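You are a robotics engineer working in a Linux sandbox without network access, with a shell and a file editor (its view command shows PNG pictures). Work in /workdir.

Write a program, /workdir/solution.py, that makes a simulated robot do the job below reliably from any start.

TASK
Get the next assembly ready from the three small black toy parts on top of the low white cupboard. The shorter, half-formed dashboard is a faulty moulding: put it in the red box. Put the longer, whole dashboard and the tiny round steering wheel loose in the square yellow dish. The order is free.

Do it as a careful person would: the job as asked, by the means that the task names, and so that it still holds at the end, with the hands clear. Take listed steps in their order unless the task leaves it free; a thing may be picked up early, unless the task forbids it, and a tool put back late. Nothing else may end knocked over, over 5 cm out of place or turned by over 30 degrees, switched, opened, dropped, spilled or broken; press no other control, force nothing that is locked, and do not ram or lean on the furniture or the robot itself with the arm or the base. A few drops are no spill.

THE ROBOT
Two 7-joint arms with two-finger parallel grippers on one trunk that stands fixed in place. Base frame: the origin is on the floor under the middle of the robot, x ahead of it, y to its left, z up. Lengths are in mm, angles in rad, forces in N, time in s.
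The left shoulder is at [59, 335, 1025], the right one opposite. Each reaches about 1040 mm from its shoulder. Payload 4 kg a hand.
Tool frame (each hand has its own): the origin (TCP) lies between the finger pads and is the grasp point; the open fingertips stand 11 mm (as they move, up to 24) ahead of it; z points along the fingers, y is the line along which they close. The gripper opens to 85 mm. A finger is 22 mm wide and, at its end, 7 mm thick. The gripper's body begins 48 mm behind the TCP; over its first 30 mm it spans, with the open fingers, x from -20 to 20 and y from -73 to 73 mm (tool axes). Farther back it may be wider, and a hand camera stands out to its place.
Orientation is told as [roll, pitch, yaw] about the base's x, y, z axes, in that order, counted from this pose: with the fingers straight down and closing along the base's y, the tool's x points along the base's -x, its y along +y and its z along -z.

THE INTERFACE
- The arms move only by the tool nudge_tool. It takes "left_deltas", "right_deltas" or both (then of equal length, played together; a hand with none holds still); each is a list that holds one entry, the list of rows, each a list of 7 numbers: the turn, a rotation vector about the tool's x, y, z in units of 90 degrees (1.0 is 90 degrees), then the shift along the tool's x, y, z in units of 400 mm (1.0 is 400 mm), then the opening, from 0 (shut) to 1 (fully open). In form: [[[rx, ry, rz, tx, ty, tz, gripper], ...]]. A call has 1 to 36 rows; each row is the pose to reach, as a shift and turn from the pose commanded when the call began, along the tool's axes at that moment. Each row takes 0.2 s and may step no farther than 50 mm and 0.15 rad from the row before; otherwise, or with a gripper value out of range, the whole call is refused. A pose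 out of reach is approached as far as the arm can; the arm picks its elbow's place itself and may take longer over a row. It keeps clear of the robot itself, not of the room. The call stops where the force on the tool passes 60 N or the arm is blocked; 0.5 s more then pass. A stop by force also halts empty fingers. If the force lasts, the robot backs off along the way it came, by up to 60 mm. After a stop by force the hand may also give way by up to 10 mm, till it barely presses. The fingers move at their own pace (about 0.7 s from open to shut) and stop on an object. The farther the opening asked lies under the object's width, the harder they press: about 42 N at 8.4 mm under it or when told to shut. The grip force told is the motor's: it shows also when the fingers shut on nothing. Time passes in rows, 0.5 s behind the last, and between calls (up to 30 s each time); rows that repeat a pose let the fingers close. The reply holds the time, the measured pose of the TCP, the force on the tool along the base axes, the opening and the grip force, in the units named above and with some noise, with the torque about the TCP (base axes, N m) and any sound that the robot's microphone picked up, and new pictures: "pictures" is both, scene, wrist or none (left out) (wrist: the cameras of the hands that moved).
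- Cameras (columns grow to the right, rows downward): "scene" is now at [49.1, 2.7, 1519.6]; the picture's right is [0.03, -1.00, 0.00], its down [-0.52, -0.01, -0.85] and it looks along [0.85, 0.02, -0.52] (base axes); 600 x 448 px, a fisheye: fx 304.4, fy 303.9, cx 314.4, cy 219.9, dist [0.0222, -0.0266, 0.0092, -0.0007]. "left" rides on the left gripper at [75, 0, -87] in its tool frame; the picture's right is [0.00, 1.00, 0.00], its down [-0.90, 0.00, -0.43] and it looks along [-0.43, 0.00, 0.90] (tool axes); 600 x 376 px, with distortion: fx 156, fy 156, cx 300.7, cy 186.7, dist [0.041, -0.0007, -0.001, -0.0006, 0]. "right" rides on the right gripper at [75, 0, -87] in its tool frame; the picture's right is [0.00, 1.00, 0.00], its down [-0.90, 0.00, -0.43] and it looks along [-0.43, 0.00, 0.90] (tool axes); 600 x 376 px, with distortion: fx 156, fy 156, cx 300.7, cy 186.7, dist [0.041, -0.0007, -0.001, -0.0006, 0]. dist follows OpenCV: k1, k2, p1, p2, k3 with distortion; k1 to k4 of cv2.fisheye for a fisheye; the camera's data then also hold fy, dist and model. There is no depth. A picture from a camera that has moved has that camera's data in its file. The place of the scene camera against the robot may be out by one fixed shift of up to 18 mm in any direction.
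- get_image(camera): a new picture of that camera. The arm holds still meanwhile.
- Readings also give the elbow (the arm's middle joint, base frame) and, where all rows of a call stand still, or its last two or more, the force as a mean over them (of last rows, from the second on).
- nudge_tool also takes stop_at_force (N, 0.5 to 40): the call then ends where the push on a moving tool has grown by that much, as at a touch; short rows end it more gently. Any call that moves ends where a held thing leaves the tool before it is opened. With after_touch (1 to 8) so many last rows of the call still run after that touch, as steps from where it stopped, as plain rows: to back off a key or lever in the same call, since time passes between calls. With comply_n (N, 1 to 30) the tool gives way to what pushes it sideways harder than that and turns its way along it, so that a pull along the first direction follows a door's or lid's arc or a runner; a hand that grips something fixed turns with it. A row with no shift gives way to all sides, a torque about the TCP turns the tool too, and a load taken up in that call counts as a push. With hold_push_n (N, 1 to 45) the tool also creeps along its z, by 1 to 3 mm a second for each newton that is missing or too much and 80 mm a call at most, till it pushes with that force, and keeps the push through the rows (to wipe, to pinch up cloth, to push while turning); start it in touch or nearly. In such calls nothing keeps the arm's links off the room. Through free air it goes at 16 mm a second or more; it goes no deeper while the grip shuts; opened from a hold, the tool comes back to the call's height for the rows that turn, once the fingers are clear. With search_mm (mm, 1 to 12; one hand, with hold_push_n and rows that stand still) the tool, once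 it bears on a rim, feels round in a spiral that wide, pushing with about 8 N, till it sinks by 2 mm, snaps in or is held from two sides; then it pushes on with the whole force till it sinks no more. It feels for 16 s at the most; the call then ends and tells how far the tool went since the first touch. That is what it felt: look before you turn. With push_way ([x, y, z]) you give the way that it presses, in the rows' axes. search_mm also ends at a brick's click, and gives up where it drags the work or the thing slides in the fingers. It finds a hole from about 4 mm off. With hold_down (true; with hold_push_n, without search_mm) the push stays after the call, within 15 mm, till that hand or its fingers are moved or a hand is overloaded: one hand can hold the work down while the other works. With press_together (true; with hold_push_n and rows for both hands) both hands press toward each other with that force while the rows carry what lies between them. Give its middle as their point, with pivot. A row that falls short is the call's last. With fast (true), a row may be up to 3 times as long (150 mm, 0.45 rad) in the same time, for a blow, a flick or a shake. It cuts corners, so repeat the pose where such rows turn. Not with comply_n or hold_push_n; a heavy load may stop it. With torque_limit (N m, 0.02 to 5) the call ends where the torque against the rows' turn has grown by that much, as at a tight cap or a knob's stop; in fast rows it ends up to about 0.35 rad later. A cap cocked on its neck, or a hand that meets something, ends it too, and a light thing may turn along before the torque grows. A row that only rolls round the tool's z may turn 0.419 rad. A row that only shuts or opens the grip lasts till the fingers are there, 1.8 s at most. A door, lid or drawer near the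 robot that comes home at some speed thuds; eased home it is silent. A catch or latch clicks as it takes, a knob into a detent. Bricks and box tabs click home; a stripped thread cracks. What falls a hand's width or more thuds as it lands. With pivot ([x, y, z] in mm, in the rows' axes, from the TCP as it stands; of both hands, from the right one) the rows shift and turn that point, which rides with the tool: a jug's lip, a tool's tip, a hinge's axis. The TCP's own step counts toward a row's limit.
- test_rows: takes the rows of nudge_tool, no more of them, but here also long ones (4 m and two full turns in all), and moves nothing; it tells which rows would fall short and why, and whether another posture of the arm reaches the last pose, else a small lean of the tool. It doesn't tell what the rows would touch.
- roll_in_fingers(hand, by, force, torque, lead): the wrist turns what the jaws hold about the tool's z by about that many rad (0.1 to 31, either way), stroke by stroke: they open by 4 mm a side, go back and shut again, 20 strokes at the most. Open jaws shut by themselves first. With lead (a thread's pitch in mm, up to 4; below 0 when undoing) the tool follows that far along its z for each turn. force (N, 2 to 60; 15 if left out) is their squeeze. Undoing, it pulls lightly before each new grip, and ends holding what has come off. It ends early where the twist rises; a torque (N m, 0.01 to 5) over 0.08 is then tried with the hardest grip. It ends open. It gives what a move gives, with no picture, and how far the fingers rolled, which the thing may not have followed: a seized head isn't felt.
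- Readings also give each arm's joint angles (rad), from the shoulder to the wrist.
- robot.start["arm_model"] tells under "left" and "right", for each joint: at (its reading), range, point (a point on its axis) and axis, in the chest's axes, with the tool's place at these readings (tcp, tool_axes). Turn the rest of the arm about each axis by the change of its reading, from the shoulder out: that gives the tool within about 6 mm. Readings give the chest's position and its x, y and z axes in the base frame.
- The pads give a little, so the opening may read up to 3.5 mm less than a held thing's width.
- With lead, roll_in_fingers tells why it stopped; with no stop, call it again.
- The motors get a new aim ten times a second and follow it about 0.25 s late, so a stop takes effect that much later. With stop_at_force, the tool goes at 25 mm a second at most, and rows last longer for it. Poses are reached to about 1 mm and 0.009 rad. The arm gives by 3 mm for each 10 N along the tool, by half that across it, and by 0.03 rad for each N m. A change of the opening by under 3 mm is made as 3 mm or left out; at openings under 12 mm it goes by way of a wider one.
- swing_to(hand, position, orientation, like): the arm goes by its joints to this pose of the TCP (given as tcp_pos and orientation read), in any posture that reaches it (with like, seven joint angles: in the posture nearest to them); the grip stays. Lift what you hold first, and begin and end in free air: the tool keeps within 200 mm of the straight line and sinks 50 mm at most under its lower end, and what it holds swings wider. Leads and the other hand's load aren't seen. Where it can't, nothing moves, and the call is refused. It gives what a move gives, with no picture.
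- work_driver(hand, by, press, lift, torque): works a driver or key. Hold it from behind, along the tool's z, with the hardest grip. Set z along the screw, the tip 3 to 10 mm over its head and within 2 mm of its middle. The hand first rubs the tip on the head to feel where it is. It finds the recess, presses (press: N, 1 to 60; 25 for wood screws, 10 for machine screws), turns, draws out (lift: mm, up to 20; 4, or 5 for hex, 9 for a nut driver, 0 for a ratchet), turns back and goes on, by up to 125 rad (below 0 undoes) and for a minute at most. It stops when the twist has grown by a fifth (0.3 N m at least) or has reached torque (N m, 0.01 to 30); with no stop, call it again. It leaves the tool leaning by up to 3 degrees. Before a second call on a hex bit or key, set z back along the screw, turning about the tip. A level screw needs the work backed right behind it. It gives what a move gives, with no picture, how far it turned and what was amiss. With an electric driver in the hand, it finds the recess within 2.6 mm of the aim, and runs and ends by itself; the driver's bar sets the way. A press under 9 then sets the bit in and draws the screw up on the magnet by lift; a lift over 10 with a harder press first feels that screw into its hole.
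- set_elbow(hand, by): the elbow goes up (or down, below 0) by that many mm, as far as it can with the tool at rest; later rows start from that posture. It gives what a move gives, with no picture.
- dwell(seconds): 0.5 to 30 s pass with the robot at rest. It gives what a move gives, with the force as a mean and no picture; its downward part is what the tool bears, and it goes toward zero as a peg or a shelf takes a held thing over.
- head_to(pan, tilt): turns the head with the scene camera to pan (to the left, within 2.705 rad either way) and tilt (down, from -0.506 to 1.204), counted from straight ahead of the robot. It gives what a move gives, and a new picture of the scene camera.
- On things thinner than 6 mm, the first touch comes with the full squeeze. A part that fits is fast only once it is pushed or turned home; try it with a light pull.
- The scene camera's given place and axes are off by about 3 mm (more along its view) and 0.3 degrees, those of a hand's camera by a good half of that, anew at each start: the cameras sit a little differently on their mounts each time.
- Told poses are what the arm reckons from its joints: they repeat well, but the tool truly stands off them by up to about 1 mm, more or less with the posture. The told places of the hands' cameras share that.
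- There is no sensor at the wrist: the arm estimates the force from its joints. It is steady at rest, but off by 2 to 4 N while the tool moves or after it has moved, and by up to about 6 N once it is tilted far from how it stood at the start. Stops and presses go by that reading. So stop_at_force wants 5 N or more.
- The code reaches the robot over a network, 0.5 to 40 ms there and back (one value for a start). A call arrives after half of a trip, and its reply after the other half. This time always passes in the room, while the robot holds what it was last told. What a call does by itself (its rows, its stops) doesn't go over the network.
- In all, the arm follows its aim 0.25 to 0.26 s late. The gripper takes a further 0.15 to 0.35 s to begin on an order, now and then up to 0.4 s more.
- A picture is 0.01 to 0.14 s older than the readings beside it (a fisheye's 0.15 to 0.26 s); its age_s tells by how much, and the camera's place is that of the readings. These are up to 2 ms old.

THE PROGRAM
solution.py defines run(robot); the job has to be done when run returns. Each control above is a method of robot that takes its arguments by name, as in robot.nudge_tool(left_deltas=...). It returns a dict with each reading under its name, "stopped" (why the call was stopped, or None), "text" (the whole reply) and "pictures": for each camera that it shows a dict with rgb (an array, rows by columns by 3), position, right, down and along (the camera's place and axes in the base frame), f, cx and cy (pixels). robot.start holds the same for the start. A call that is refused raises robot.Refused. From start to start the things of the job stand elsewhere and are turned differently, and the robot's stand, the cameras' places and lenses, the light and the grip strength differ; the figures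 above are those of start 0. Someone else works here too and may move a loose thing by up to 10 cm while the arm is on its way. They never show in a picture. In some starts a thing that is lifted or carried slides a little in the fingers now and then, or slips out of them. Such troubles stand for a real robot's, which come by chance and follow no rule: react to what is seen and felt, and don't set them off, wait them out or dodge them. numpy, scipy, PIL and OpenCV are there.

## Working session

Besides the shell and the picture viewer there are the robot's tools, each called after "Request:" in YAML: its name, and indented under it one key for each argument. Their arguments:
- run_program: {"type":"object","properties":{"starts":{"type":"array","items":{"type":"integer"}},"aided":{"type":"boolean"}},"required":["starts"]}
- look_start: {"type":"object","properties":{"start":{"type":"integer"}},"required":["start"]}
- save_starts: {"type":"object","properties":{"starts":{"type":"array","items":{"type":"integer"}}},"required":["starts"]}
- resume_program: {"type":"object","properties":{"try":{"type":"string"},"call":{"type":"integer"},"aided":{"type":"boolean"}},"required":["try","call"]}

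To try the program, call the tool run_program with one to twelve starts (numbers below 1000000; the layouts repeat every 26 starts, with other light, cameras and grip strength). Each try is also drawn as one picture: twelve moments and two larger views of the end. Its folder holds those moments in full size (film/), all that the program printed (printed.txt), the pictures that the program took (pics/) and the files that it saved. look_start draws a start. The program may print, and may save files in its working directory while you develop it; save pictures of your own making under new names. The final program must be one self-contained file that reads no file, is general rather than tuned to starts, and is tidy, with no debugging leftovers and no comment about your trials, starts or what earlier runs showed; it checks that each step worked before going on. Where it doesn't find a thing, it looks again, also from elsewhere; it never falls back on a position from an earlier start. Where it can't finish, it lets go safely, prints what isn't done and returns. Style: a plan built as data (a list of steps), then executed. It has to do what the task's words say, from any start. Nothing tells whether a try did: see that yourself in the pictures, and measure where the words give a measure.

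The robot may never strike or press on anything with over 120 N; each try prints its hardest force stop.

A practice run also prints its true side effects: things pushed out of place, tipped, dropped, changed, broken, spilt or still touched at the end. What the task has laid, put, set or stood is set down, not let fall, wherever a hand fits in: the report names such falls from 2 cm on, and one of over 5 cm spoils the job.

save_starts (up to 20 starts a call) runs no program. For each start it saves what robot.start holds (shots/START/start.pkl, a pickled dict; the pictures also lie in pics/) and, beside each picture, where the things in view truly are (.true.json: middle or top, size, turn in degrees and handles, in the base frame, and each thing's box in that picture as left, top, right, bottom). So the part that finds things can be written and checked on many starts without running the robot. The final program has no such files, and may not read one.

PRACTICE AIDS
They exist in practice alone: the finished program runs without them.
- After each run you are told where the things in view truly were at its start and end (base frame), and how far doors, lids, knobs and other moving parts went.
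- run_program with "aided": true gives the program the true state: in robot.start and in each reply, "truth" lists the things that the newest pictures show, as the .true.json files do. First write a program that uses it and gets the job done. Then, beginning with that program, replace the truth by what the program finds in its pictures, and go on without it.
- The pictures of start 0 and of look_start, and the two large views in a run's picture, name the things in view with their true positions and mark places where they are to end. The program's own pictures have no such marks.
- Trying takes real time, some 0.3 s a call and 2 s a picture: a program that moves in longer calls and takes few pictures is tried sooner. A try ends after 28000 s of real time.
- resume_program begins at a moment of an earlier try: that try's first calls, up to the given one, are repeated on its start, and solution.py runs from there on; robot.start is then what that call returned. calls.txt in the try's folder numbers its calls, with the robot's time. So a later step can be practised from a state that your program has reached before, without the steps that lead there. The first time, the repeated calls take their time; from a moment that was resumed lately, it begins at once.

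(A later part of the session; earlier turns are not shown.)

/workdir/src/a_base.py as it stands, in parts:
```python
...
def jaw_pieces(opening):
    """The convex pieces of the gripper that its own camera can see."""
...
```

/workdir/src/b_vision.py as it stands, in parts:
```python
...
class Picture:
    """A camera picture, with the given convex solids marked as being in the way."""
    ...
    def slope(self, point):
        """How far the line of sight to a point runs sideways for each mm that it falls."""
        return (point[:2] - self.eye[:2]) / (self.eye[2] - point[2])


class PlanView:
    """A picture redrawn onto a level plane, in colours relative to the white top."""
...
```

```bash
cd /workdir && cat src/b_vision.py && cat t_vis.py && cat lib_exp.py
```

```text
# ------------------------------------------------------------------ pictures

def disc(radius):
    return cv2.getStructuringElement(cv2.MORPH_ELLIPSE, (2 * radius + 1, 2 * radius + 1))


def grown(mask, radius):
    return cv2.dilate(mask.astype(np.uint8), disc(radius)) > 0


def opened(mask, radius):
    return cv2.morphologyEx(mask.astype(np.uint8), cv2.MORPH_OPEN, disc(radius)) > 0


def regions(mask, least):
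    """The connected regions of a mask with at least so many cells, largest first."""
    _, labels, stats, _ = cv2.connectedComponentsWithStats(mask.astype(np.uint8))
    areas = stats[:, cv2.CC_STAT_AREA]
    return [labels == k for k in np.argsort(-areas) if k > 0 and areas[k] >= least]


class Picture:
    """A camera picture, with the given convex solids marked as being in the way."""

    def __init__(self, data, solids=()):
        self.data = data
        self.eye = np.asarray(data["position"], float)
        self.rgb = np.asarray(data["rgb"], np.float32)
        hidden = np.zeros(self.rgb.shape[:2], np.uint8)
        for solid in solids:
            pixels = np.round(self.project(solid)).astype(np.int32)
            cv2.fillConvexPoly(hidden, cv2.convexHull(pixels), 1)
        self.free = ~grown(hidden, 2)

    def project(self, points):
        data, k = self.data, self.data["dist"]
        rays = points - self.eye
        x, y, z = (rays @ np.asarray(data[axis]) for axis in ("right", "down", "along"))
        if data["model"] == "fisheye":
            radius = np.maximum(np.hypot(x, y), 1e-6)
            angle = np.arctan2(radius, z)
            scale = angle * np.polyval([k[3], k[2], k[1], k[0], 1], angle ** 2) / radius
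            u, v = x * scale, y * scale
        else:
            a, b = np.clip(np.stack([x, y]) / np.maximum(z, 1e-3), -4, 4)
            r2 = a * a + b * b
            scale = np.polyval([k[4], k[1], k[0], 1], r2)
            u = a * scale + 2 * k[2] * a * b + k[3] * (r2 + 2 * a * a)
            v = b * scale + k[2] * (r2 + 2 * b * b) + 2 * k[3] * a * b
        return np.stack([data["cx"] + data["f"] * u, data["cy"] + data["fy"] * v], axis=-1)

    def slope(self, point):
        """How far the line of sight to a point runs sideways for each mm that it falls."""
        return (point[:2] - self.eye[:2]) / (self.eye[2] - point[2])


class PlanView:
    """A picture redrawn onto a level plane, in colours relative to the white top."""

    def __init__(self, picture, low, high, z, step=1.0):
        self.picture, self.z, self.step = picture, z, step
        self.xy = np.stack(np.meshgrid(np.arange(low[0], high[0], step),
                                       np.arange(low[1], high[1], step)), axis=-1)
        pixels = picture.project(at_height(self.xy, z)).astype(np.float32)
        rgb = cv2.remap(picture.rgb, pixels, None, cv2.INTER_CUBIC,
                        borderMode=cv2.BORDER_REPLICATE)
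        self.seen = cv2.remap(picture.free.astype(np.uint8), pixels, None, cv2.INTER_NEAREST) > 0
        white = np.ones(3)
        if self.seen.any():
            shown = rgb[self.seen]
            paleness = shown.min(axis=1)
            white = np.median(shown[paleness >= np.percentile(paleness, 75)], axis=0)
        rgb = cv2.GaussianBlur(rgb / np.maximum(white, 1).astype(np.float32), (0, 0), 0.6)
        self.red, self.green, self.blue = cv2.split(rgb)

    def covered_by(self, outline):
        mask = np.zeros(self.seen.shape, np.uint8)
        cells = np.round((outline - self.xy[0, 0]) / self.step).astype(np.int32)
        return cv2.fillConvexPoly(mask, cells, 1) > 0

    def coloured(self, colour):
        r, g, b = self.red, self.green, self.blue
        rule = {"red": lambda: (r - g > 0.15) & (r - g > 0.6 * (r - b)),
                "yellow": lambda: (g - b > 0.14) & (r - b > 0.18) & (g > 0.6 * r),
                "blue": lambda: (b - r > 0.17) & (b > 1.6 * r),
                "white": lambda: (np.minimum(r, b) > 0.68) & (np.abs(g - r) < 0.08)
                & (np.abs(g - b) < 0.08)}
        return rule[colour]() & self.seen


def find_cupboard(picture, top):
    """The rough outline of the white top round the trays, from the head's picture."""
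    view = PlanView(picture, (400, -750), (1200, 600), top, step=3.0)
    trays = opened(view.coloured("red") | (view.coloured("yellow") & (view.blue < 0.5 * view.red)), 2)
    tops = regions(opened(view.coloured("white"), 3), 8000)
    if not tops or not trays.any():
        return None
    best = max(tops, key=lambda region: np.count_nonzero(grown(trays, 6) & region))
    return Block.around(view.xy[best], 0.0)


def map_top(views):
    """The top's outline, and blocks round whatever hides it in all the views."""
    xy = views[0].xy
    bare = np.any([opened(view.coloured("white"), 3) for view in views], axis=0)
    tops = regions(opened(bare, 5), 60000)
    if not tops:
        return None, []
    outline = Block.around(xy[tops[0]], 0.0)
    seen = np.any([view.seen for view in views], axis=0)
    blue = np.any([view.coloured("blue") for view in views], axis=0)
    trays = np.any([opened(view.coloured("red") | (view.coloured("yellow")
                                                   & (view.blue < 0.55 * view.red)), 4)
                    for view in views], axis=0)
    taken = opened(seen & ~bare & ~grown(trays, 6) & (outline.beyond(xy) < -8), 6)
    return outline, [
        Block.around(xy[region], BIN_HEIGHT if blue[region].mean() > 0.5 else CLUTTER_HEIGHT, 4.0)
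        for region in regions(taken, 2000)]


def find_tray(view, tray, earlier):
    """Fit the tray's known shape to the edge of its colour; None if too little shows."""
    deep = view.blue < 0.55 * view.red
    pieces = [piece for piece in regions(opened(view.coloured(tray.colour), 1), 120)
              if deep[piece].mean() > 0.4]
    if not pieces:
        return None
    middle = view.xy[pieces[0]].mean(axis=0)
    mask = np.any([piece for piece in pieces
                   if np.linalg.norm(view.xy[piece].mean(axis=0) - middle) < 110], axis=0)
    border = mask & grown(~mask, 1)
    outline = hull(view.xy[border])
    edge = view.xy[border & ~grown(~view.seen, 3)]
    edge = edge[outside_by(outline, edge) > -2.0][::2]
    if len(edge) < 45:
        return None

    def block(guess):
        return Block(guess[:2], guess[2], np.array([tray.length, tray.width]) / 2, tray.height, True)

    def misfit(guess):
        return outside_by(block(guess).silhouette(view.picture.eye, view.z), edge)

    rough = outline.mean(axis=0) - view.picture.slope(at_height(middle, view.z)) * tray.height / 2
    guesses = [np.append(rough, yaw) for yaw in (0.0, 45.0, 90.0, 135.0)]
    if earlier is not None:
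        guesses.append(np.append(earlier.centre, earlier.yaw))
    fits = [least_squares(misfit, guess, loss="soft_l1", max_nfev=40) for guess in guesses]

    def cost(fit):
        turned = earlier is not None and abs(math.sin(math.radians(fit.x[2] - earlier.yaw))) > 0.5
        return fit.cost / len(edge) + 0.3 * turned

    best = min(fits, key=cost)
    close = np.abs(best.fun) < 2.5
    firmness = np.linalg.svd(best.jac[close], compute_uv=False)[-1] if close.sum() > 3 else 0.0
    return block(best.x) if close.mean() > 0.75 and firmness > 1.5 else None


@dataclass(frozen=True, eq=False)
class Sighting:
    """A part as seen from above."""
    centre: np.ndarray
    outline: np.ndarray
    cells: np.ndarray
    length: float
    back: float        # heading of the outward normal of its long straight side
    vagueness: float   # grows with the camera's distance and slant


def straight_side(cells):
    """The heading toward the side along which the shape is fullest: a dashboard's wall."""
    headings = np.arange(0.0, 360.0, 2.0)
    reach = cells @ np.array([unit(heading) for heading in headings]).T
    depth = np.percentile(reach, 98, axis=0) - reach
    return headings[np.argmax(np.clip(1 - depth / 7.0, 0, 1).sum(axis=0))]


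def find_parts(view, region, trays):
    """Small dark shapes that show in full within the region."""
    background = cv2.morphologyEx(view.red, cv2.MORPH_CLOSE, np.ones((45, 45), np.uint8))
    darkness = 1 - view.red / np.maximum(background, 0.05)
    neutral = view.red - view.blue < np.maximum(0.5 * view.red, 0.03)
    surface = view.coloured("red") | view.coloured("yellow") | (darkness < 0.3)
    found = []
    for blob in regions((darkness > 0.25) & neutral & view.seen, 20):
        peak = np.percentile(darkness[blob], 95)
        if peak < 0.4 or not region[blob].mean() > 0.9:
            continue
        body = blob & (darkness > 0.55 * peak)
        if not view.seen[grown(body, 2)].all():
            continue
        if surface[grown(body, 6) & ~grown(body, 3) & view.seen].mean() < 0.7:
            continue
        cells = view.xy[body]
        centre = cells.mean(axis=0)
        slope = view.picture.slope(at_height(centre, view.z))
        back = straight_side(cells)
        length, width = np.ptp(cells @ frame(back + 90), axis=0) + view.step
        length -= 7 * abs(slope @ unit(back + 90))
        if width < 6 or np.linalg.norm(slope) > 1.3:
            continue
        vagueness = (view.picture.eye[2] - view.z) * (1 + 2 * np.linalg.norm(slope))
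        found.append(Sighting(centre, hull(cells), cells, length, back, vagueness))
    return found
import pickle,cv2,numpy as np,sys,glob,time
exec(open('src/a_base.py').read()+open('src/b_vision.py').read())
def pic(o,h='right'):
    R=Rotation.from_euler('xyz',o[h+'_orientation']).as_matrix()*[-1,1,-1]
    return Picture(o['pictures'][h],[pc@R.T+o[h+'_tcp_pos'] for pc in jaw_pieces(round(o[h+'_grip_width']))])
out=[]
for s in (8,12,19,25):
    O=[pickle.load(open(f,'rb')) for f in sorted(glob.glob(f'runs/009_start{s}/obs*.pkl'))]
    T={t['name']:t for o in O for t in o['truth']}
    c=find_cupboard(Picture(pickle.load(open(f'runs/009_start{s}/scene.pkl','rb'))['pictures']['scene']),800)
    print(s,'cupboard',c.centre.round(),c.half.round(),round(c.yaw))
    lo,hi=c.corners().min(0)-80,c.corners().max(0)+80
    V=[PlanView(pic(o),lo,hi,800) for o in O]
    outline,cl=map_top(V[:4]); print('  outline',outline.centre.round(),outline.half.round(),round(outline.yaw),[(b.centre.round().tolist(),b.half.round().tolist(),round(b.yaw),b.height) for b in cl])
    im=(np.clip(np.dstack([V[3].blue,V[3].green,V[3].red]),0,1.2)*200).astype(np.uint8)
    for b in cl+[outline]: cv2.polylines(im,[(b.corners()-lo).astype(np.int32)],True,(0,255,0),2)
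    for n in ('parts bin','tape dispenser'):
        if n in T: t=T[n]; b=Block(np.array(t['centre'][:2]),t['yaw'],np.array(t['size'][:2])/2,0); cv2.polylines(im,[(b.corners()-lo).astype(np.int32)],True,(0,0,255),1)
    out.append(cv2.resize(im.transpose(1,0,2)[::-1,::-1],(700,430)))
    for i,v in enumerate(V):
        line=f'  {i}'; t0=time.time()
        for tray,n in ((BOX,'red reject box'),(DISH,'yellow weighing dish')):
            b=find_tray(v,tray,None); t=T[n]
            line+=f' {tray.colour[0]}:'+('None' if b is None else f"{(b.centre-t['centre'][:2]).round(1)} {(b.yaw-t['yaw']+90)%180-90:.0f}")
        v6=PlanView(v.picture,lo,hi,806)
        reg=outline.beyond(v6.xy)<-10
        for b in cl: reg&=~v6.covered_by(b.silhouette(v.picture.eye,800))
        for p in find_parts(v6,reg,[]):
            n=min(T,key=lambda n:np.linalg.norm(p.centre-T[n]['centre'][:2])); e=p.centre-T[n]['centre'][:2]
            line+=f" | {n[:4] if np.linalg.norm(e)<15 else '??'+str(p.centre.round())} {e.round().astype(int)} L{p.length:.0f} b{p.back:.0f} v{p.vagueness:.0f}"
        print(line)
cv2.imwrite('view/a.png',np.vstack([np.hstack(out[:2]),np.hstack(out[2:])]))
import numpy as np, pickle, json
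from scipy.spatial.transform import Rotation as Rot
R0=np.diag([-1.,1.,-1.]); B=np.diag([1.,-1.,-1.]); rad=np.radians
def rot(rpy): return Rot.from_euler('xyz',rpy).as_matrix()@R0
def att(psi,th=0,ph=0): return Rot.from_euler('ZYX',[psi,-th,ph],degrees=True).as_matrix()@B
def tip(w): return 24.3-57.5+np.sqrt(57.5**2-(w/2-5.7)**2)
class A:
    def __init__(s,robot): s.r=robot; s.last=robot.start; s.open={'left':1.,'right':1.}; s.n=0; s.T={}
    def pose(s,h): return np.array(s.last[h+'_tcp_pos']), rot(s.last[h+'_orientation'])
    def go(s,h,p,R=None,op=None,step=40,hold=1,quiet=False,**kw):
        p0,Ra=s.pose(h)
        if R is None: R=Ra
        if p is None: p=p0
        if op is not None: s.open[h]=op/85
        d=Ra.T@(np.array(p,float)-p0); w=Rot.from_matrix(Ra.T@R).as_rotvec()
        n=max(1,int(np.ceil(max(np.linalg.norm(d)/step,np.linalg.norm(w)/0.14))))
        rows=[[*(w*i/n/(np.pi/2)),*(d*i/n/400),s.open[h]] for i in range(1,n+1)]
        rows+= [rows[-1]]*hold
        s.last=s.r.nudge_tool(**{h+'_deltas':[[list(map(float,r)) for r in rows]]},**kw)
        L=s.last
        if not quiet: print(h[0],np.round(p,1),'err',np.round(L[h+'_tcp_pos']-np.array(p),1),'F',L[h+'_ft_force'],'w',L[h+'_grip_width'],L[h+'_gripper_force'],'q',np.round(L[h+'_joint angles'],2),'el',np.round(L[h+'_elbow']),(L['stopped'] or '')[:20])
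        if L.get('pictures'):
            pickle.dump(L,open(f'obs{s.n:02d}.pkl','wb')); s.n+=1
            for t in L.get('truth',[]): s.T[t['name']]=t
        return L
def tcp_for(P,R,w,clear,zc):
    """TCP so that pads cover P at height zc with the lowest pad corner clear above 800"""
    ex,ey,ez=R.T
    th=np.arcsin(ex[2]); h=max(zc-clear,0.5)
    t=abs(np.tan(th))+1e-6; sg=1 if th>=0 else -1
    mid=0.5*(-h*t+min(h/t,22/np.cos(th)-h*t))
    u=np.array([ex[0],ex[1],0]); u/=np.linalg.norm(u)
    corner=np.array([P[0],P[1],800+clear+abs(ey[2])*(w/2+7.5)])-sg*mid*u
    return corner+sg*11*ex-tip(w)*ez
def park(a):
    a.go('left',[330,400,1050],att(-90),op=20,quiet=True); a.go('left',[330,400,1050],att(0),quiet=True)
    a.go('right',[330,-380,1050],att(90),op=20,quiet=True); a.go('right',[330,-380,1050],att(0),quiet=True)
def trial(a,h,name,rel,th,off,w,op,clear,zc,shut=0,ph=0,home=None):
    t=a.T[name]; y=rad(t['yaw']); c=np.array(t['centre'])
    u=np.array([np.cos(y),np.sin(y),0]); v=np.array([-u[1],u[0],0])
    P=c+off[0]*u+off[1]*v; R=att(t['yaw']+rel,th,ph); p=tcp_for(P,R,w,clear,zc)
    a.go(h,p+[0,0,45],R,op=op,hold=3,quiet=True)
    a.go(h,p,R,step=15,hold=2,quiet=True); e=a.last[h+'_tcp_pos']-p
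    f0=a.last[h+'_ft_force']
    a.go(h,p,R,op=shut,hold=5,quiet=True,pictures='wrist'); w1=a.last[h+'_grip_width']; t1=a.T[name]; f1=a.last[h+'_ft_force']
    a.go(h,p+[0,0,25],R,step=10,quiet=True)
    a.go(h,p+[-40,30,25],R,quiet=True)
    a.go(h,p+[0,0,25],R,quiet=True,pictures='wrist'); w2=a.last[h+'_grip_width']; t2=a.T[name]; g=a.last[h+'_gripper_force']
    a.go(h,p+[0,0,1],R,step=10,quiet=True)
    a.go(h,p+[0,0,1],R,op=min(85,w2+10),hold=4,quiet=True)
    a.go(h,p+[0,0,45]-10*R[:,2],R,step=15,quiet=True,pictures='wrist'); t3=a.T[name]
    f=lambda t:f"{np.array(t['centre']).astype(int)} {t['yaw']:.0f} {t['tilt']}"
    print(name[:4],'rel',rel,'th',th,'off',off,'clear',clear,'ez %.1f'%e[2],'Fz',f0[2],f1[2],'|',f(t),'| shut',w1,f(t1),'| up',w2,g,f(t2),'| down',f(t3),flush=True)
H='half-moulded toy dashboard'; W='bare toy dashboard'; S='toy steering wheel'
```

```bash
cd /workdir && cat geo.py zoom.py summ.py; ls runs runs/009_start8 runs/009_start8/pics; cat solution.py; python3 -c "
import pickle
o=pickle.load(open('runs/009_start8/obs04.pkl','rb'))
for k,v in o.items():
    if k=='pictures':
        for c,p in v.items(): print(c,{a:(b if a!='rgb' else b.shape) for a,b in p.items()})
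    else: print(k,v)
"
```

```text
import numpy as np, cv2
def project(pic, P):
    P=np.asarray(P,float); d=P-pic['position']
    x=d@pic['right']; y=d@pic['down']; z=d@pic['along']
    k=pic['dist']
    if pic['model']=='fisheye':
        r=np.hypot(x,y); th=np.arctan2(r,z); t2=th*th
        s=th*(1+t2*(k[0]+t2*(k[1]+t2*(k[2]+t2*k[3]))))/np.maximum(r,1e-9)
        a,b=x*s,y*s
    else:
        zz=np.maximum(z,1e-3); a,b=x/zz,y/zz; r2=np.minimum(a*a+b*b,9)
        g=1+r2*(k[0]+r2*(k[1]+r2*k[4]))
        a,b=a*g+2*k[2]*a*b+k[3]*(r2+2*a*a), b*g+k[2]*(r2+2*b*b)+2*k[3]*a*b
    return np.stack([pic['cx']+pic['f']*a,pic['cy']+pic['fy']*b],-1)
def topview(pic,x0,x1,y0,y1,z,res):
    xs=np.arange(x1,x0,-res); ys=np.arange(y1,y0,-res)
    X,Y=np.meshgrid(xs,ys,indexing='ij')
    uv=project(pic,np.stack([X,Y,np.full_like(X,z)],-1)).astype(np.float32)
    return cv2.remap(pic['rgb'],uv[...,0],uv[...,1],cv2.INTER_CUBIC)
def ray(pic,u,v):
    K=np.array([[pic['f'],0,pic['cx']],[0,pic['fy'],pic['cy']],[0,0,1.]]); p=np.array([[[u,v]]],float)
    a,b=(cv2.fisheye.undistortPoints(p,K,pic['dist']) if pic['model']=='fisheye' else cv2.undistortPoints(p,K,pic['dist']))[0,0]
    return a*pic['right']+b*pic['down']+pic['along']
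def hit(pic,u,v,z):
    d=ray(pic,u,v); return pic['position']+d*(z-pic['position'][2])/d[2]
import pickle,cv2,numpy as np,sys
from geo import *
def virt(pic,c,half=35,n=300):
    c=np.array(c,float); a=c-pic['position']; D=np.linalg.norm(a); a/=D
    up=np.array([0,0,1.]) if abs(a[2])<0.9 else np.array([1.,0,0])
    r=np.cross(a,up); r/=np.linalg.norm(r); d=np.cross(a,r)
    t=np.linspace(-half,half,n); V,U=np.meshgrid(t,t,indexing='ij')
    uv=project(pic,c+U[...,None]*r+V[...,None]*d).astype(np.float32)
    im=cv2.remap(pic['rgb'],uv[...,0],uv[...,1],cv2.INTER_CUBIC)
    im=(255*(im/255.)**0.55).astype(np.uint8)[:,:,::-1].copy()
    cv2.putText(im,str(np.round(a,2)),(5,15),0,.45,(0,0,255),1)
    return im
if __name__=='__main__':
    L=lambda i:pickle.load(open(f'runs/004_start0/obs{i:02d}.pkl','rb'))['pictures']['right']
    W=[584,-116,805];B=[637,-63,806];H=[732,28,807]
    rows=[[virt(L(i),B) for i in [4,5,6,9,13]],[virt(L(i),H) for i in [6,8,9,10,13]],[virt(L(i),W,12) for i in [1,3,4,5,6]]]
    cv2.imwrite('view/a.png',np.vstack([np.hstack(r) for r in rows]))
import json,glob,pickle,os
for s in sorted(map(int,os.listdir('shots'))):
    T={}
    for c in ['scene','left','right']:
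        for t in json.load(open(f'shots/{s}/pics/000_{c}.true.json'))['things']:
            T.setdefault(t['name'],t)
    st=pickle.load(open(f'shots/{s}/start.pkl','rb'))
    print(s, st['left_tcp_pos'], st['right_tcp_pos'], st['head pan, tilt'], st['chest position'], st['pictures']['scene']['position'])
    for n,t in sorted(T.items()): print('    ',n,t['centre'],t['size'],t['yaw'],t['tilt'],t['foot_top_z'])
runs:
003_start0
004_start0
005_start4
006_start4
007_start14
007_start40
007_start66
008_start1
008_start12
008_start13
008_start19
008_start21
008_start25
008_start5
008_start8
009_start12
009_start19
009_start25
009_start8

runs/009_start8:
calls.txt
film
film.png
obs00.pkl
obs01.pkl
obs02.pkl
obs03.pkl
obs04.pkl
obs05.pkl
obs06.pkl
obs07.pkl
obs08.pkl
pics
printed.txt
scene.pkl
solution.py

runs/009_start8/pics:
000_left.json
000_left.png
000_right.json
000_right.png
000_scene.json
000_scene.png
007_scene.json
007_scene.png
008_right.json
008_right.png
009_right.json
009_right.png
010_right.json
010_right.png
012_right.json
012_right.png
014_right.json
014_right.png
017_right.json
017_right.png
019_right.json
019_right.png
022_right.json
022_right.png
024_right.json
024_right.png
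import numpy as np, pickle, json
from scipy.spatial.transform import Rotation as Rot
R0=np.diag([-1.,1.,-1.]); B=np.diag([1.,-1.,-1.]); rad=np.radians
def rot(rpy): return Rot.from_euler('xyz',rpy).as_matrix()@R0
def att(psi,th=0,ph=0): return Rot.from_euler('ZYX',[psi,-th,ph],degrees=True).as_matrix()@B
def tip(w): return 24.3-57.5+np.sqrt(57.5**2-(w/2-5.7)**2)
class A:
    def __init__(s,robot): s.r=robot; s.last=robot.start; s.open={'left':1.,'right':1.}; s.n=0; s.T={}
    def pose(s,h): return np.array(s.last[h+'_tcp_pos']), rot(s.last[h+'_orientation'])
    def go(s,h,p,R=None,op=None,step=40,hold=1,quiet=False,**kw):
        p0,Ra=s.pose(h)
        if R is None: R=Ra
        if p is None: p=p0
        if op is not None: s.open[h]=op/85
        d=Ra.T@(np.array(p,float)-p0); w=Rot.from_matrix(Ra.T@R).as_rotvec()
        n=max(1,int(np.ceil(max(np.linalg.norm(d)/step,np.linalg.norm(w)/0.14))))
        rows=[[*(w*i/n/(np.pi/2)),*(d*i/n/400),s.open[h]] for i in range(1,n+1)]
        rows+= [rows[-1]]*hold
        s.last=s.r.nudge_tool(**{h+'_deltas':[[list(map(float,r)) for r in rows]]},**kw)
        L=s.last
        if not quiet: print(h[0],np.round(p,1),'err',np.round(L[h+'_tcp_pos']-np.array(p),1),'F',L[h+'_ft_force'],'w',L[h+'_grip_width'],L[h+'_gripper_force'],'q',np.round(L[h+'_joint angles'],2),'el',np.round(L[h+'_elbow']),(L['stopped'] or '')[:20])
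        if L.get('pictures'):
            pickle.dump(L,open(f'obs{s.n:02d}.pkl','wb')); s.n+=1
            for t in L.get('truth',[]): s.T[t['name']]=t
        return L
def tcp_for(P,R,w,clear,zc):
    """TCP so that pads cover P at height zc with the lowest pad corner clear above 800"""
    ex,ey,ez=R.T
    th=np.arcsin(ex[2]); h=max(zc-clear,0.5)
    t=abs(np.tan(th))+1e-6; sg=1 if th>=0 else -1
    mid=0.5*(-h*t+min(h/t,22/np.cos(th)-h*t))
    u=np.array([ex[0],ex[1],0]); u/=np.linalg.norm(u)
    corner=np.array([P[0],P[1],800+clear+abs(ey[2])*(w/2+7.5)])-sg*mid*u
    return corner+sg*11*ex-tip(w)*ez
def park(a):
    a.go('left',[330,400,1050],att(-90),op=20,quiet=True); a.go('left',[330,400,1050],att(0),quiet=True)
    a.go('right',[330,-380,1050],att(90),op=20,quiet=True); a.go('right',[330,-380,1050],att(0),quiet=True)
def trial(a,h,name,rel,th,off,w,op,clear,zc,shut=0,ph=0,home=None):
    t=a.T[name]; y=rad(t['yaw']); c=np.array(t['centre'])
    u=np.array([np.cos(y),np.sin(y),0]); v=np.array([-u[1],u[0],0])
    P=c+off[0]*u+off[1]*v; R=att(t['yaw']+rel,th,ph); p=tcp_for(P,R,w,clear,zc)
    a.go(h,p+[0,0,45],R,op=op,hold=3,quiet=True)
    a.go(h,p,R,step=15,hold=2,quiet=True); e=a.last[h+'_tcp_pos']-p
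    f0=a.last[h+'_ft_force']
    a.go(h,p,R,op=shut,hold=5,quiet=True,pictures='wrist'); w1=a.last[h+'_grip_width']; t1=a.T[name]; f1=a.last[h+'_ft_force']
    a.go(h,p+[0,0,25],R,step=10,quiet=True)
    a.go(h,p+[-40,30,25],R,quiet=True)
    a.go(h,p+[0,0,25],R,quiet=True,pictures='wrist'); w2=a.last[h+'_grip_width']; t2=a.T[name]; g=a.last[h+'_gripper_force']
    a.go(h,p+[0,0,1],R,step=10,quiet=True)
    a.go(h,p+[0,0,1],R,op=min(85,w2+10),hold=4,quiet=True)
    a.go(h,p+[0,0,45]-10*R[:,2],R,step=15,quiet=True,pictures='wrist'); t3=a.T[name]
    f=lambda t:f"{np.array(t['centre']).astype(int)} {t['yaw']:.0f} {t['tilt']}"
    print(name[:4],'rel',rel,'th',th,'off',off,'clear',clear,'ez %.1f'%e[2],'Fz',f0[2],f1[2],'|',f(t),'| shut',w1,f(t1),'| up',w2,g,f(t2),'| down',f(t3),flush=True)
H='half-moulded toy dashboard'; W='bare toy dashboard'; S='toy steering wheel'
def run(robot):
    a=A(robot); h='right'
    park(a)
    a.last=robot.head_to(pan=-0.1,tilt=0.75); pickle.dump(a.last,open('scene.pkl','wb'))
    T={t['name']:t for t in a.last['truth']}; a.T=dict(T)
    a.T.update({t['name']:t for t in robot.start['truth']}); c=np.array(a.T[W]['centre'][:2])+[83,3]
    def look(h,x,y,H,psi,th):
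        R=att(psi,th); a.go(h,np.array([x,y,800+H])-R@[75,0,-87],R,pictures='wrist',hold=2,quiet=True)
    look(h,c[0]-130,c[1]-60,310,10,15)
    look(h,c[0]-130,c[1]+180,310,30,20)
    look(h,min(c[0]+20,730),c[1]+130,310,30,30)
    look(h,c[0]+20,c[1]-60,310,10,30)
    for n in (S,H,W,'red reject box','yellow weighing dish'):
        if n not in a.T: print('missing',n); continue
        p=np.array(a.T[n]['centre']); az=np.degrees(np.arctan2(p[1]+330,p[0]-60)); d=np.hypot(p[0]-60,p[1]+330)
        back=max(0,d-850)+20
        a.go(h,a.pose(h)[0]*[1,1,0]+[0,0,max(960,a.pose(h)[0][2])],quiet=True)
        look(h,p[0]-back*np.cos(rad(az)),p[1]-back*np.sin(rad(az)),225,az,24)
    a.go(h,[500,-200,1050],att(0,10),quiet=True)
stopped None
text clock: 25.3
left_tcp_pos: [330.0, 400.8, 1049.7]
left_orientation: [-0.002, -0.002, 3.142]
left_ft_force: [-0.3, 0.6, 0.1]
left_mean force: [-0.31, 0.58, 0.1]
left_wrist_torque: [-0.25, 0.03, -0.07]
left_grip_width: 20.3
left_gripper_force: 0.1
left_joint angles: [-0.447, -0.051, -0.178, 1.895, -0.007, 1.297, 0.272]
left_elbow: [38.0, 325.0, 1445.0]
right_tcp_pos: [551.8, -27.0, 915.0]
right_orientation: [0.004, 0.417, -2.59]
right_ft_force: [-1.5, 0.3, 1.9]
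right_mean force: [-1.4, -0.05, 1.08]
right_wrist_torque: [-0.03, -0.04, -0.01]
right_grip_width: 20.3
right_gripper_force: 0.0
right_joint angles: [0.473, 0.515, -0.113, 1.723, 0.133, 0.492, -0.113]
right_elbow: [246.0, -241.0, 1390.8]
right joints allow a turn about the tool's z of: [4.014, -4.014]
chest position: [-0.1, 0.1, 1024.9]
chest axes: [[1.0, 0.0, 0.0], [0.0, 1.0, 0.0], [0.0, 0.0, 1.0]]
head pan, tilt: [-0.098, 0.752]
clock 25.3
left_tcp_pos [330.0, 400.8, 1049.7]
left_orientation [-0.002, -0.002, 3.142]
left_ft_force [-0.3, 0.6, 0.1]
left_mean force [-0.31, 0.58, 0.1]
left_wrist_torque [-0.25, 0.03, -0.07]
left_grip_width 20.3
left_gripper_force 0.1
left_joint angles [-0.447, -0.051, -0.178, 1.895, -0.007, 1.297, 0.272]
left_elbow [38.0, 325.0, 1445.0]
right_tcp_pos [551.8, -27.0, 915.0]
right_orientation [0.004, 0.417, -2.59]
right_ft_force [-1.5, 0.3, 1.9]
right_mean force [-1.4, -0.05, 1.08]
right_wrist_torque [-0.03, -0.04, -0.01]
right_grip_width 20.3
right_gripper_force 0.0
right_joint angles [0.473, 0.515, -0.113, 1.723, 0.133, 0.492, -0.113]
right_elbow [246.0, -241.0, 1390.8]
right joints allow a turn about the tool's z of [4.014, -4.014]
chest position [-0.1, 0.1, 1024.9]
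chest axes [[1.0, 0.0, 0.0], [0.0, 1.0, 0.0], [0.0, 0.0, 1.0]]
head pan, tilt [-0.098, 0.752]
truth [{'name': 'half-moulded toy dashboard', 'centre': [732.0, 27.0, 807.0], 'size': [35.0, 16.0, 28.0], 'yaw': 0.0, 'tilt': 83, 'foot_top_z': [796.0, 817.0]}, {'name': 'red reject box', 'centre': [733.0, -96.0, 817.0], 'size': [94.0, 74.0, 35.0], 'yaw': -150.0, 'tilt': 0, 'foot_top_z': [800.0, 835.0]}, {'name': 'bare toy dashboard', 'centre': [637.0, -63.0, 806.0], 'size': [55.0, 16.0, 28.0], 'yaw': -89.0, 'tilt': 86, 'foot_top_z': [795.0, 817.0]}, {'name': 'yellow weighing dish', 'centre': [611.0, 112.0, 810.0], 'size': [94.0, 76.0, 20.0], 'yaw': -121.0, 'tilt': 0, 'foot_top_z': [800.0, 820.0]}, {'name': 'toy steering wheel', 'centre': [598.0, 0.0, 805.0], 'size': [11.0, 11.0, 9.0], 'yaw': -130.0, 'tilt': 0, 'foot_top_z': [800.0, 809.0]}, {'name': 'parts bin', 'centre': [740.0, -300.0, 862.0], 'size': [150.0, 235.0, 125.0], 'yaw': -93.0, 'tilt': 0, 'foot_top_z': [800.0, 925.0], 'handles': [[626.0, -294.0, 865.0]]}, {'name': 'tape dispenser', 'centre': [840.0, 220.0, 836.0], 'size': [150.0, 58.0, 72.0], 'yaw': -80.0, 'tilt': 0, 'foot_top_z': [800.0, 872.0]}, {'name': 'lot card', 'centre': [560.0, 560.0, 761.0], 'size': [127.0, 76.0, 2.0], 'yaw': -94.0, 'tilt': 0, 'foot_top_z': [760.0, 762.0]}]
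right {'position': array([ 581.1,  -10.1, 1024.5]), 'right': array([ 0.5219, -0.8531,  0.0026]), 'down': array([-0.8528, -0.5217,  0.0276]), 'along': array([-0.0222, -0.0166, -0.9996]), 'f': 156.0, 'cx': 300.7, 'cy': 186.7, 'fy': 156.0, 'dist': array([ 0.041 , -0.0007, -0.001 , -0.0006,  0.    ]), 'model': 'radial', 'age_s': 0.051, 'rgb': (376, 600, 3)}
```

View /workdir/start0/pics/000_scene.png

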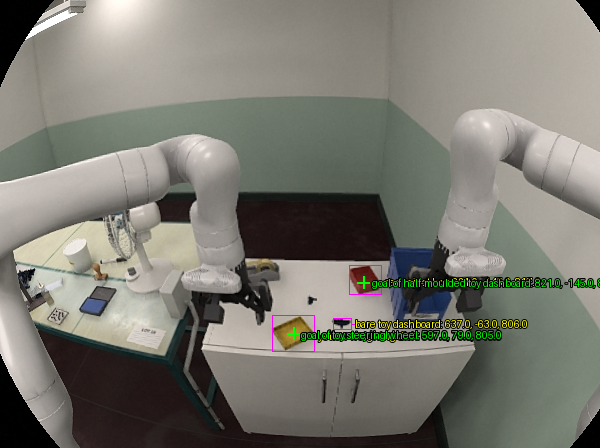

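```bash
cd /workdir && python3 zoom.py && python3 - <<'E'
import json,glob,pickle,os
short={'half-moulded toy dashboard':'H','red reject box':'box','bare toy dashboard':'W','yellow weighing dish':'dish','toy steering wheel':'s','parts bin':'bin','tape dispenser':'tape'}
for s in range(26):
    T={}
    for c in ['scene','left','right']:
        for t in json.load(open(f'shots/{s}/pics/000_{c}.true.json'))['things']:
            T.setdefault(t['name'],t)
    print(s,' '.join(f"{v}({T[k]['centre'][0]:.0f},{T[k]['centre'][1]:.0f},{T[k]['yaw']:.0f})" for k,v in short.items() if k in T))
E
```

```text
0 H(732,28,0) box(821,-145,-163) W(637,-63,-89) dish(597,79,124)
1 H(782,27,0) box(873,-97,-46) W(687,-63,-89) dish(768,214,-146)
2 H(732,-23,0) box(878,-122,-133) W(637,-113,-89) dish(687,152,-93)
3 H(732,27,0) box(855,-12,16) W(637,-63,-89) dish(613,206,-7) bin(740,-300,-93)
4 H(732,-23,0) box(903,4,-112) W(637,-113,-89) dish(601,238,33)
5 box(863,-14,-173) W(637,-163,-89) dish(622,-41,-94) bin(740,-400,-93)
6 H(782,-72,0) box(926,-53,8) W(687,-163,-89) dish(740,194,18)
7 H(782,-23,0) box(927,-6,135) W(687,-113,-89) dish(712,233,45)
8 H(732,27,0) box(733,-96,-150) W(637,-63,-89) dish(611,112,-121)
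9 H(832,-73,0) box(947,-81,-30) W(737,-163,-89) dish(808,59,-115)
10 H(782,-23,0) box(817,-172,-130) W(687,-113,-89) dish(746,78,-28) bin(790,-350,-93)
11 H(782,-23,0) box(892,-163,70) W(687,-113,-89) dish(667,241,-43) bin(790,-350,-93)
12 H(832,27,0) box(897,-49,-3) W(737,-63,-89) dish(810,177,-27)
13 H(782,27,0) box(803,-76,9) W(687,-63,-89) dish(663,249,97)
14 H(732,-23,0) box(861,-42,64) W(637,-113,-89) dish(640,124,68)
15 H(782,-73,0) box(867,-202,123) W(687,-163,-89) dish(748,47,-76)
16 H(732,-23,0) box(882,-37,-133) W(637,-113,-89) dish(606,248,-43)
17 H(732,-73,0) box(894,-114,-24) W(637,-163,-89) dish(617,141,-15) bin(740,-400,-93) tape(840,120,-80)
18 H(782,28,0) box(898,6,-80) W(687,-63,-89) dish(658,250,18)
19 H(832,-73,0) box(959,-165,-167) W(737,-163,-89) dish(763,41,22)
20 H(832,28,0) box(850,-64,47) W(737,-63,-89) dish(818,272,165)
21 H(832,-73,0) box(945,-58,-179) W(737,-163,-89) dish(772,61,11)
22 H(782,-23,0) box(843,-109,-130) W(687,-113,-89) dish(642,182,-177) bin(790,-350,-93)
23 H(782,-73,0) box(844,-217,40) W(687,-163,-89) dish(675,184,-12)
24 H(782,27,0) box(938,-62,-129) W(687,-63,-89) dish(745,140,82)
25 box(779,-245,-42) W(637,-163,-89) dish(704,190,174) bin(740,-400,-93)
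```

View /workdir/view/a.png

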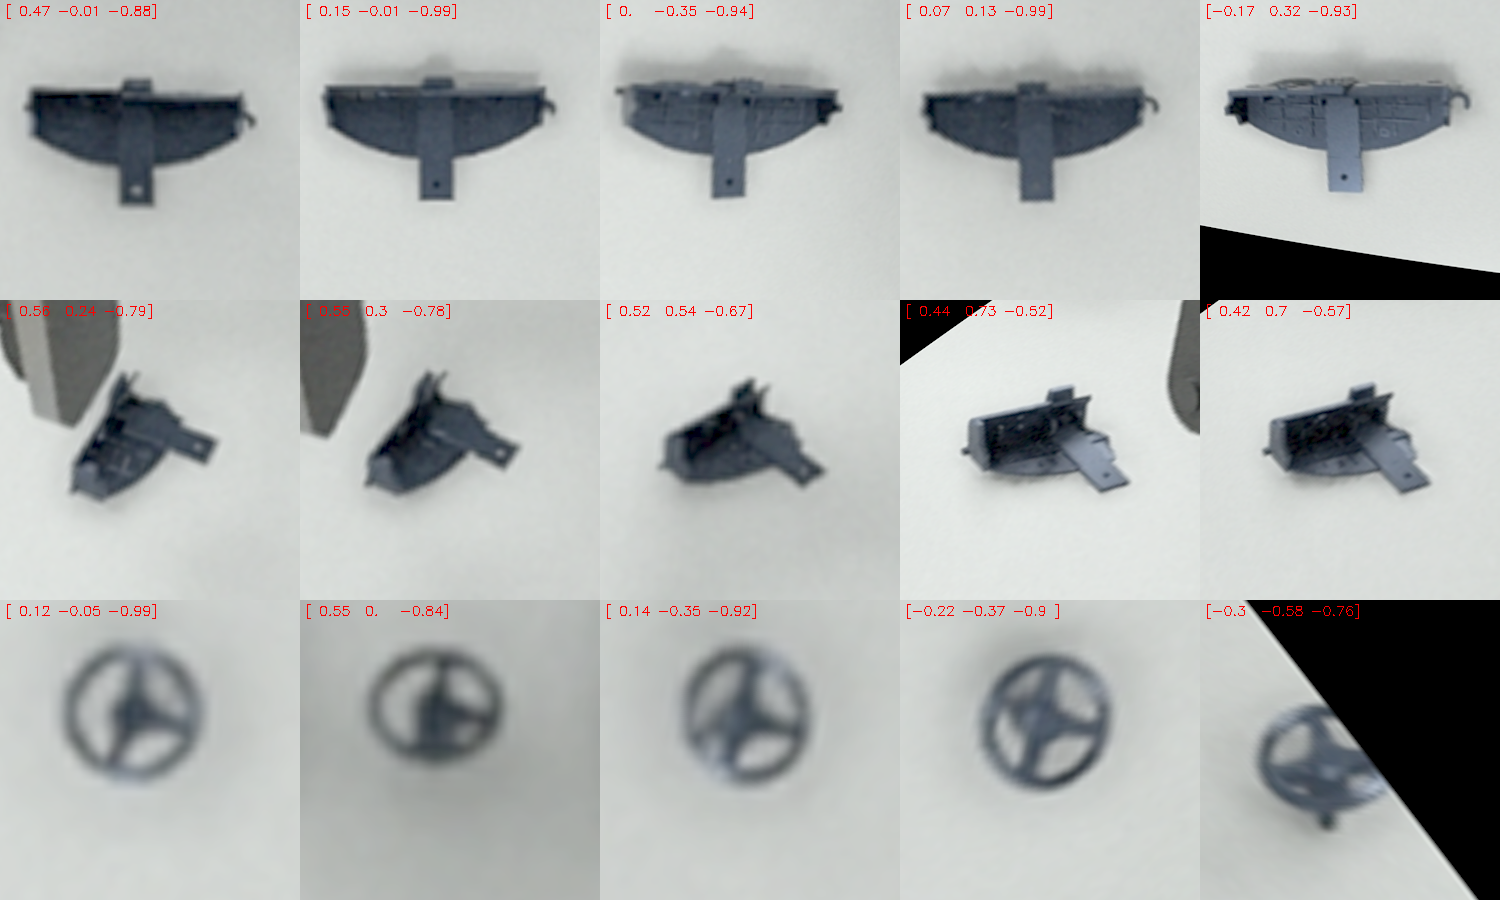

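View /workdir/runs/009_start8/pics/014_right.png

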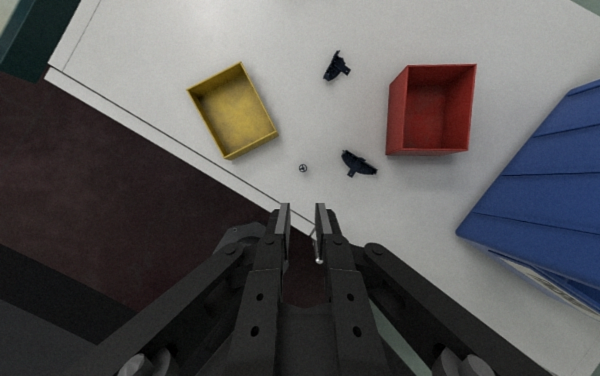

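```bash
cd /workdir && python3 - <<'E'
import pickle,glob,numpy as np,cv2
st=pickle.load(open('shots/0/start.pkl','rb'))
print(st.keys()); print(st['arm_model']['right'])
for s in (3,7,11): 
    st=pickle.load(open(f'shots/{s}/start.pkl','rb')); print(st['chest position'],st['chest axes'],st['left_tcp_pos'],st['right_tcp_pos'],st['left_orientation'],st['right_orientation'])
exec(open('src/a_base.py').read()+open('src/b_vision.py').read())
tiles=[]
for s in (14,40,66):
    for f in sorted(glob.glob(f'runs/007_start{s}/obs*.pkl')):
        o=pickle.load(open(f,'rb'))
        for t in o['truth']:
            if t['name'].startswith('toy st') and t['centre'][2]<812:
                for h,p in o['pictures'].items():
                    if h=='scene': continue
                    c=np.array(t['centre']); R=Rotation.from_euler('xyz',o[h+'_orientation']).as_matrix()*[-1,1,-1]
                    P=Picture(p,[pc@R.T+o[h+'_tcp_pos'] for pc in jaw_pieces(round(o[h+'_grip_width']))])
                    v=PlanView(P,c[:2]-15,c[:2]+15,806,0.25)
                    sl=P.slope(c)
                    if P.eye[2]>1010 or np.linalg.norm(sl)>0.7 or v.seen.mean()<0.6: continue
                    im=(np.clip(v.red,0,1.1)*230).astype(np.uint8); im=cv2.cvtColor(cv2.resize(im,(170,170)),cv2.COLOR_GRAY2BGR)
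                    cv2.putText(im,f"{s}/{f[-6:-4]} t{t['tilt']} y{t['yaw']:.0f}",(2,12),0,.42,(0,0,255),1)
                    cv2.putText(im,f"{sl.round(1)} h{P.eye[2]-800:.0f}",(2,165),0,.42,(0,0,255),1)
                    tiles.append(im)
print(len(tiles))
while len(tiles)%8: tiles.append(tiles[0]*0)
cv2.imwrite('view/a.png',np.vstack([np.hstack(tiles[i:i+8]) for i in range(0,len(tiles),8)]))
E
```

```text
dict_keys(['stopped', 'text', 'clock', 'left_tcp_pos', 'left_orientation', 'left_ft_force', 'left_wrist_torque', 'left_grip_width', 'left_gripper_force', 'left_joint angles', 'left_elbow', 'right_tcp_pos', 'right_orientation', 'right_ft_force', 'right_wrist_torque', 'right_grip_width', 'right_gripper_force', 'right_joint angles', 'right_elbow', 'chest position', 'chest axes', 'head pan, tilt', 'pictures', 'arm_model'])
{'at': [-0.50807, 0.30264, -1.15838, 1.42873, 0.27541, 1.58563, 2.5131], 'range': [[-3.05433, 3.05433], [-2.19911, 2.19911], [-3.05433, 3.05433], [0.03491, 2.53073], [-3.05433, 3.05433], [-2.04204, 2.04204], [-3.05433, 3.05433]], 'point': [[60.0, -330.0, -128.4], [57.4, -334.7, 0.0], [109.1, -370.8, 200.8], [160.2, -396.3, 403.4], [325.2, -268.9, 408.6], [410.8, -206.5, 410.4], [410.9, -206.0, 243.0]], 'axis': [[0.0, 0.0, 1.0], [0.4864, 0.8737, 0.0], [-0.2604, 0.145, -0.9546], [-0.5691, 0.7756, 0.2731], [-0.809, -0.5876, -0.0169], [-0.5877, 0.8091, 0.0012], [-0.001, -0.0022, 1.0]], 'slides': [False, False, False, False, False, False, False], 'tcp': [411.0, -205.7, 100.9], 'tool_axes': [[-1.0, 0.0002, -0.001], [0.0002, 1.0, 0.0022], [0.001, 0.0022, -1.0]]}
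[0.1, 0.1, 1024.8] [[1.0, -0.0002, 0.0], [0.0002, 1.0, 0.0], [0.0, 0.0, 1.0]] [419.3, 189.5, 1090.7] [438.1, -139.2, 1099.3] [0.0, -0.002, 0.0] [0.0, -0.001, 0.0]
[-0.1, -0.1, 1024.7] [[1.0, -0.0002, 0.0], [0.0002, 1.0, 0.0], [0.0, 0.0, 1.0]] [480.7, 254.9, 1066.4] [440.2, -133.9, 1109.2] [0.0, -0.002, 0.0] [0.0, -0.002, -0.002]
[0.1, 0.0, 1024.8] [[1.0, -0.0002, 0.0], [0.0002, 1.0, 0.0], [0.0, 0.0, 1.0]] [433.1, 154.7, 1107.5] [474.9, -264.8, 1075.8] [0.0, 0.0, 0.0] [0.002, -0.002, -0.001]
32
```

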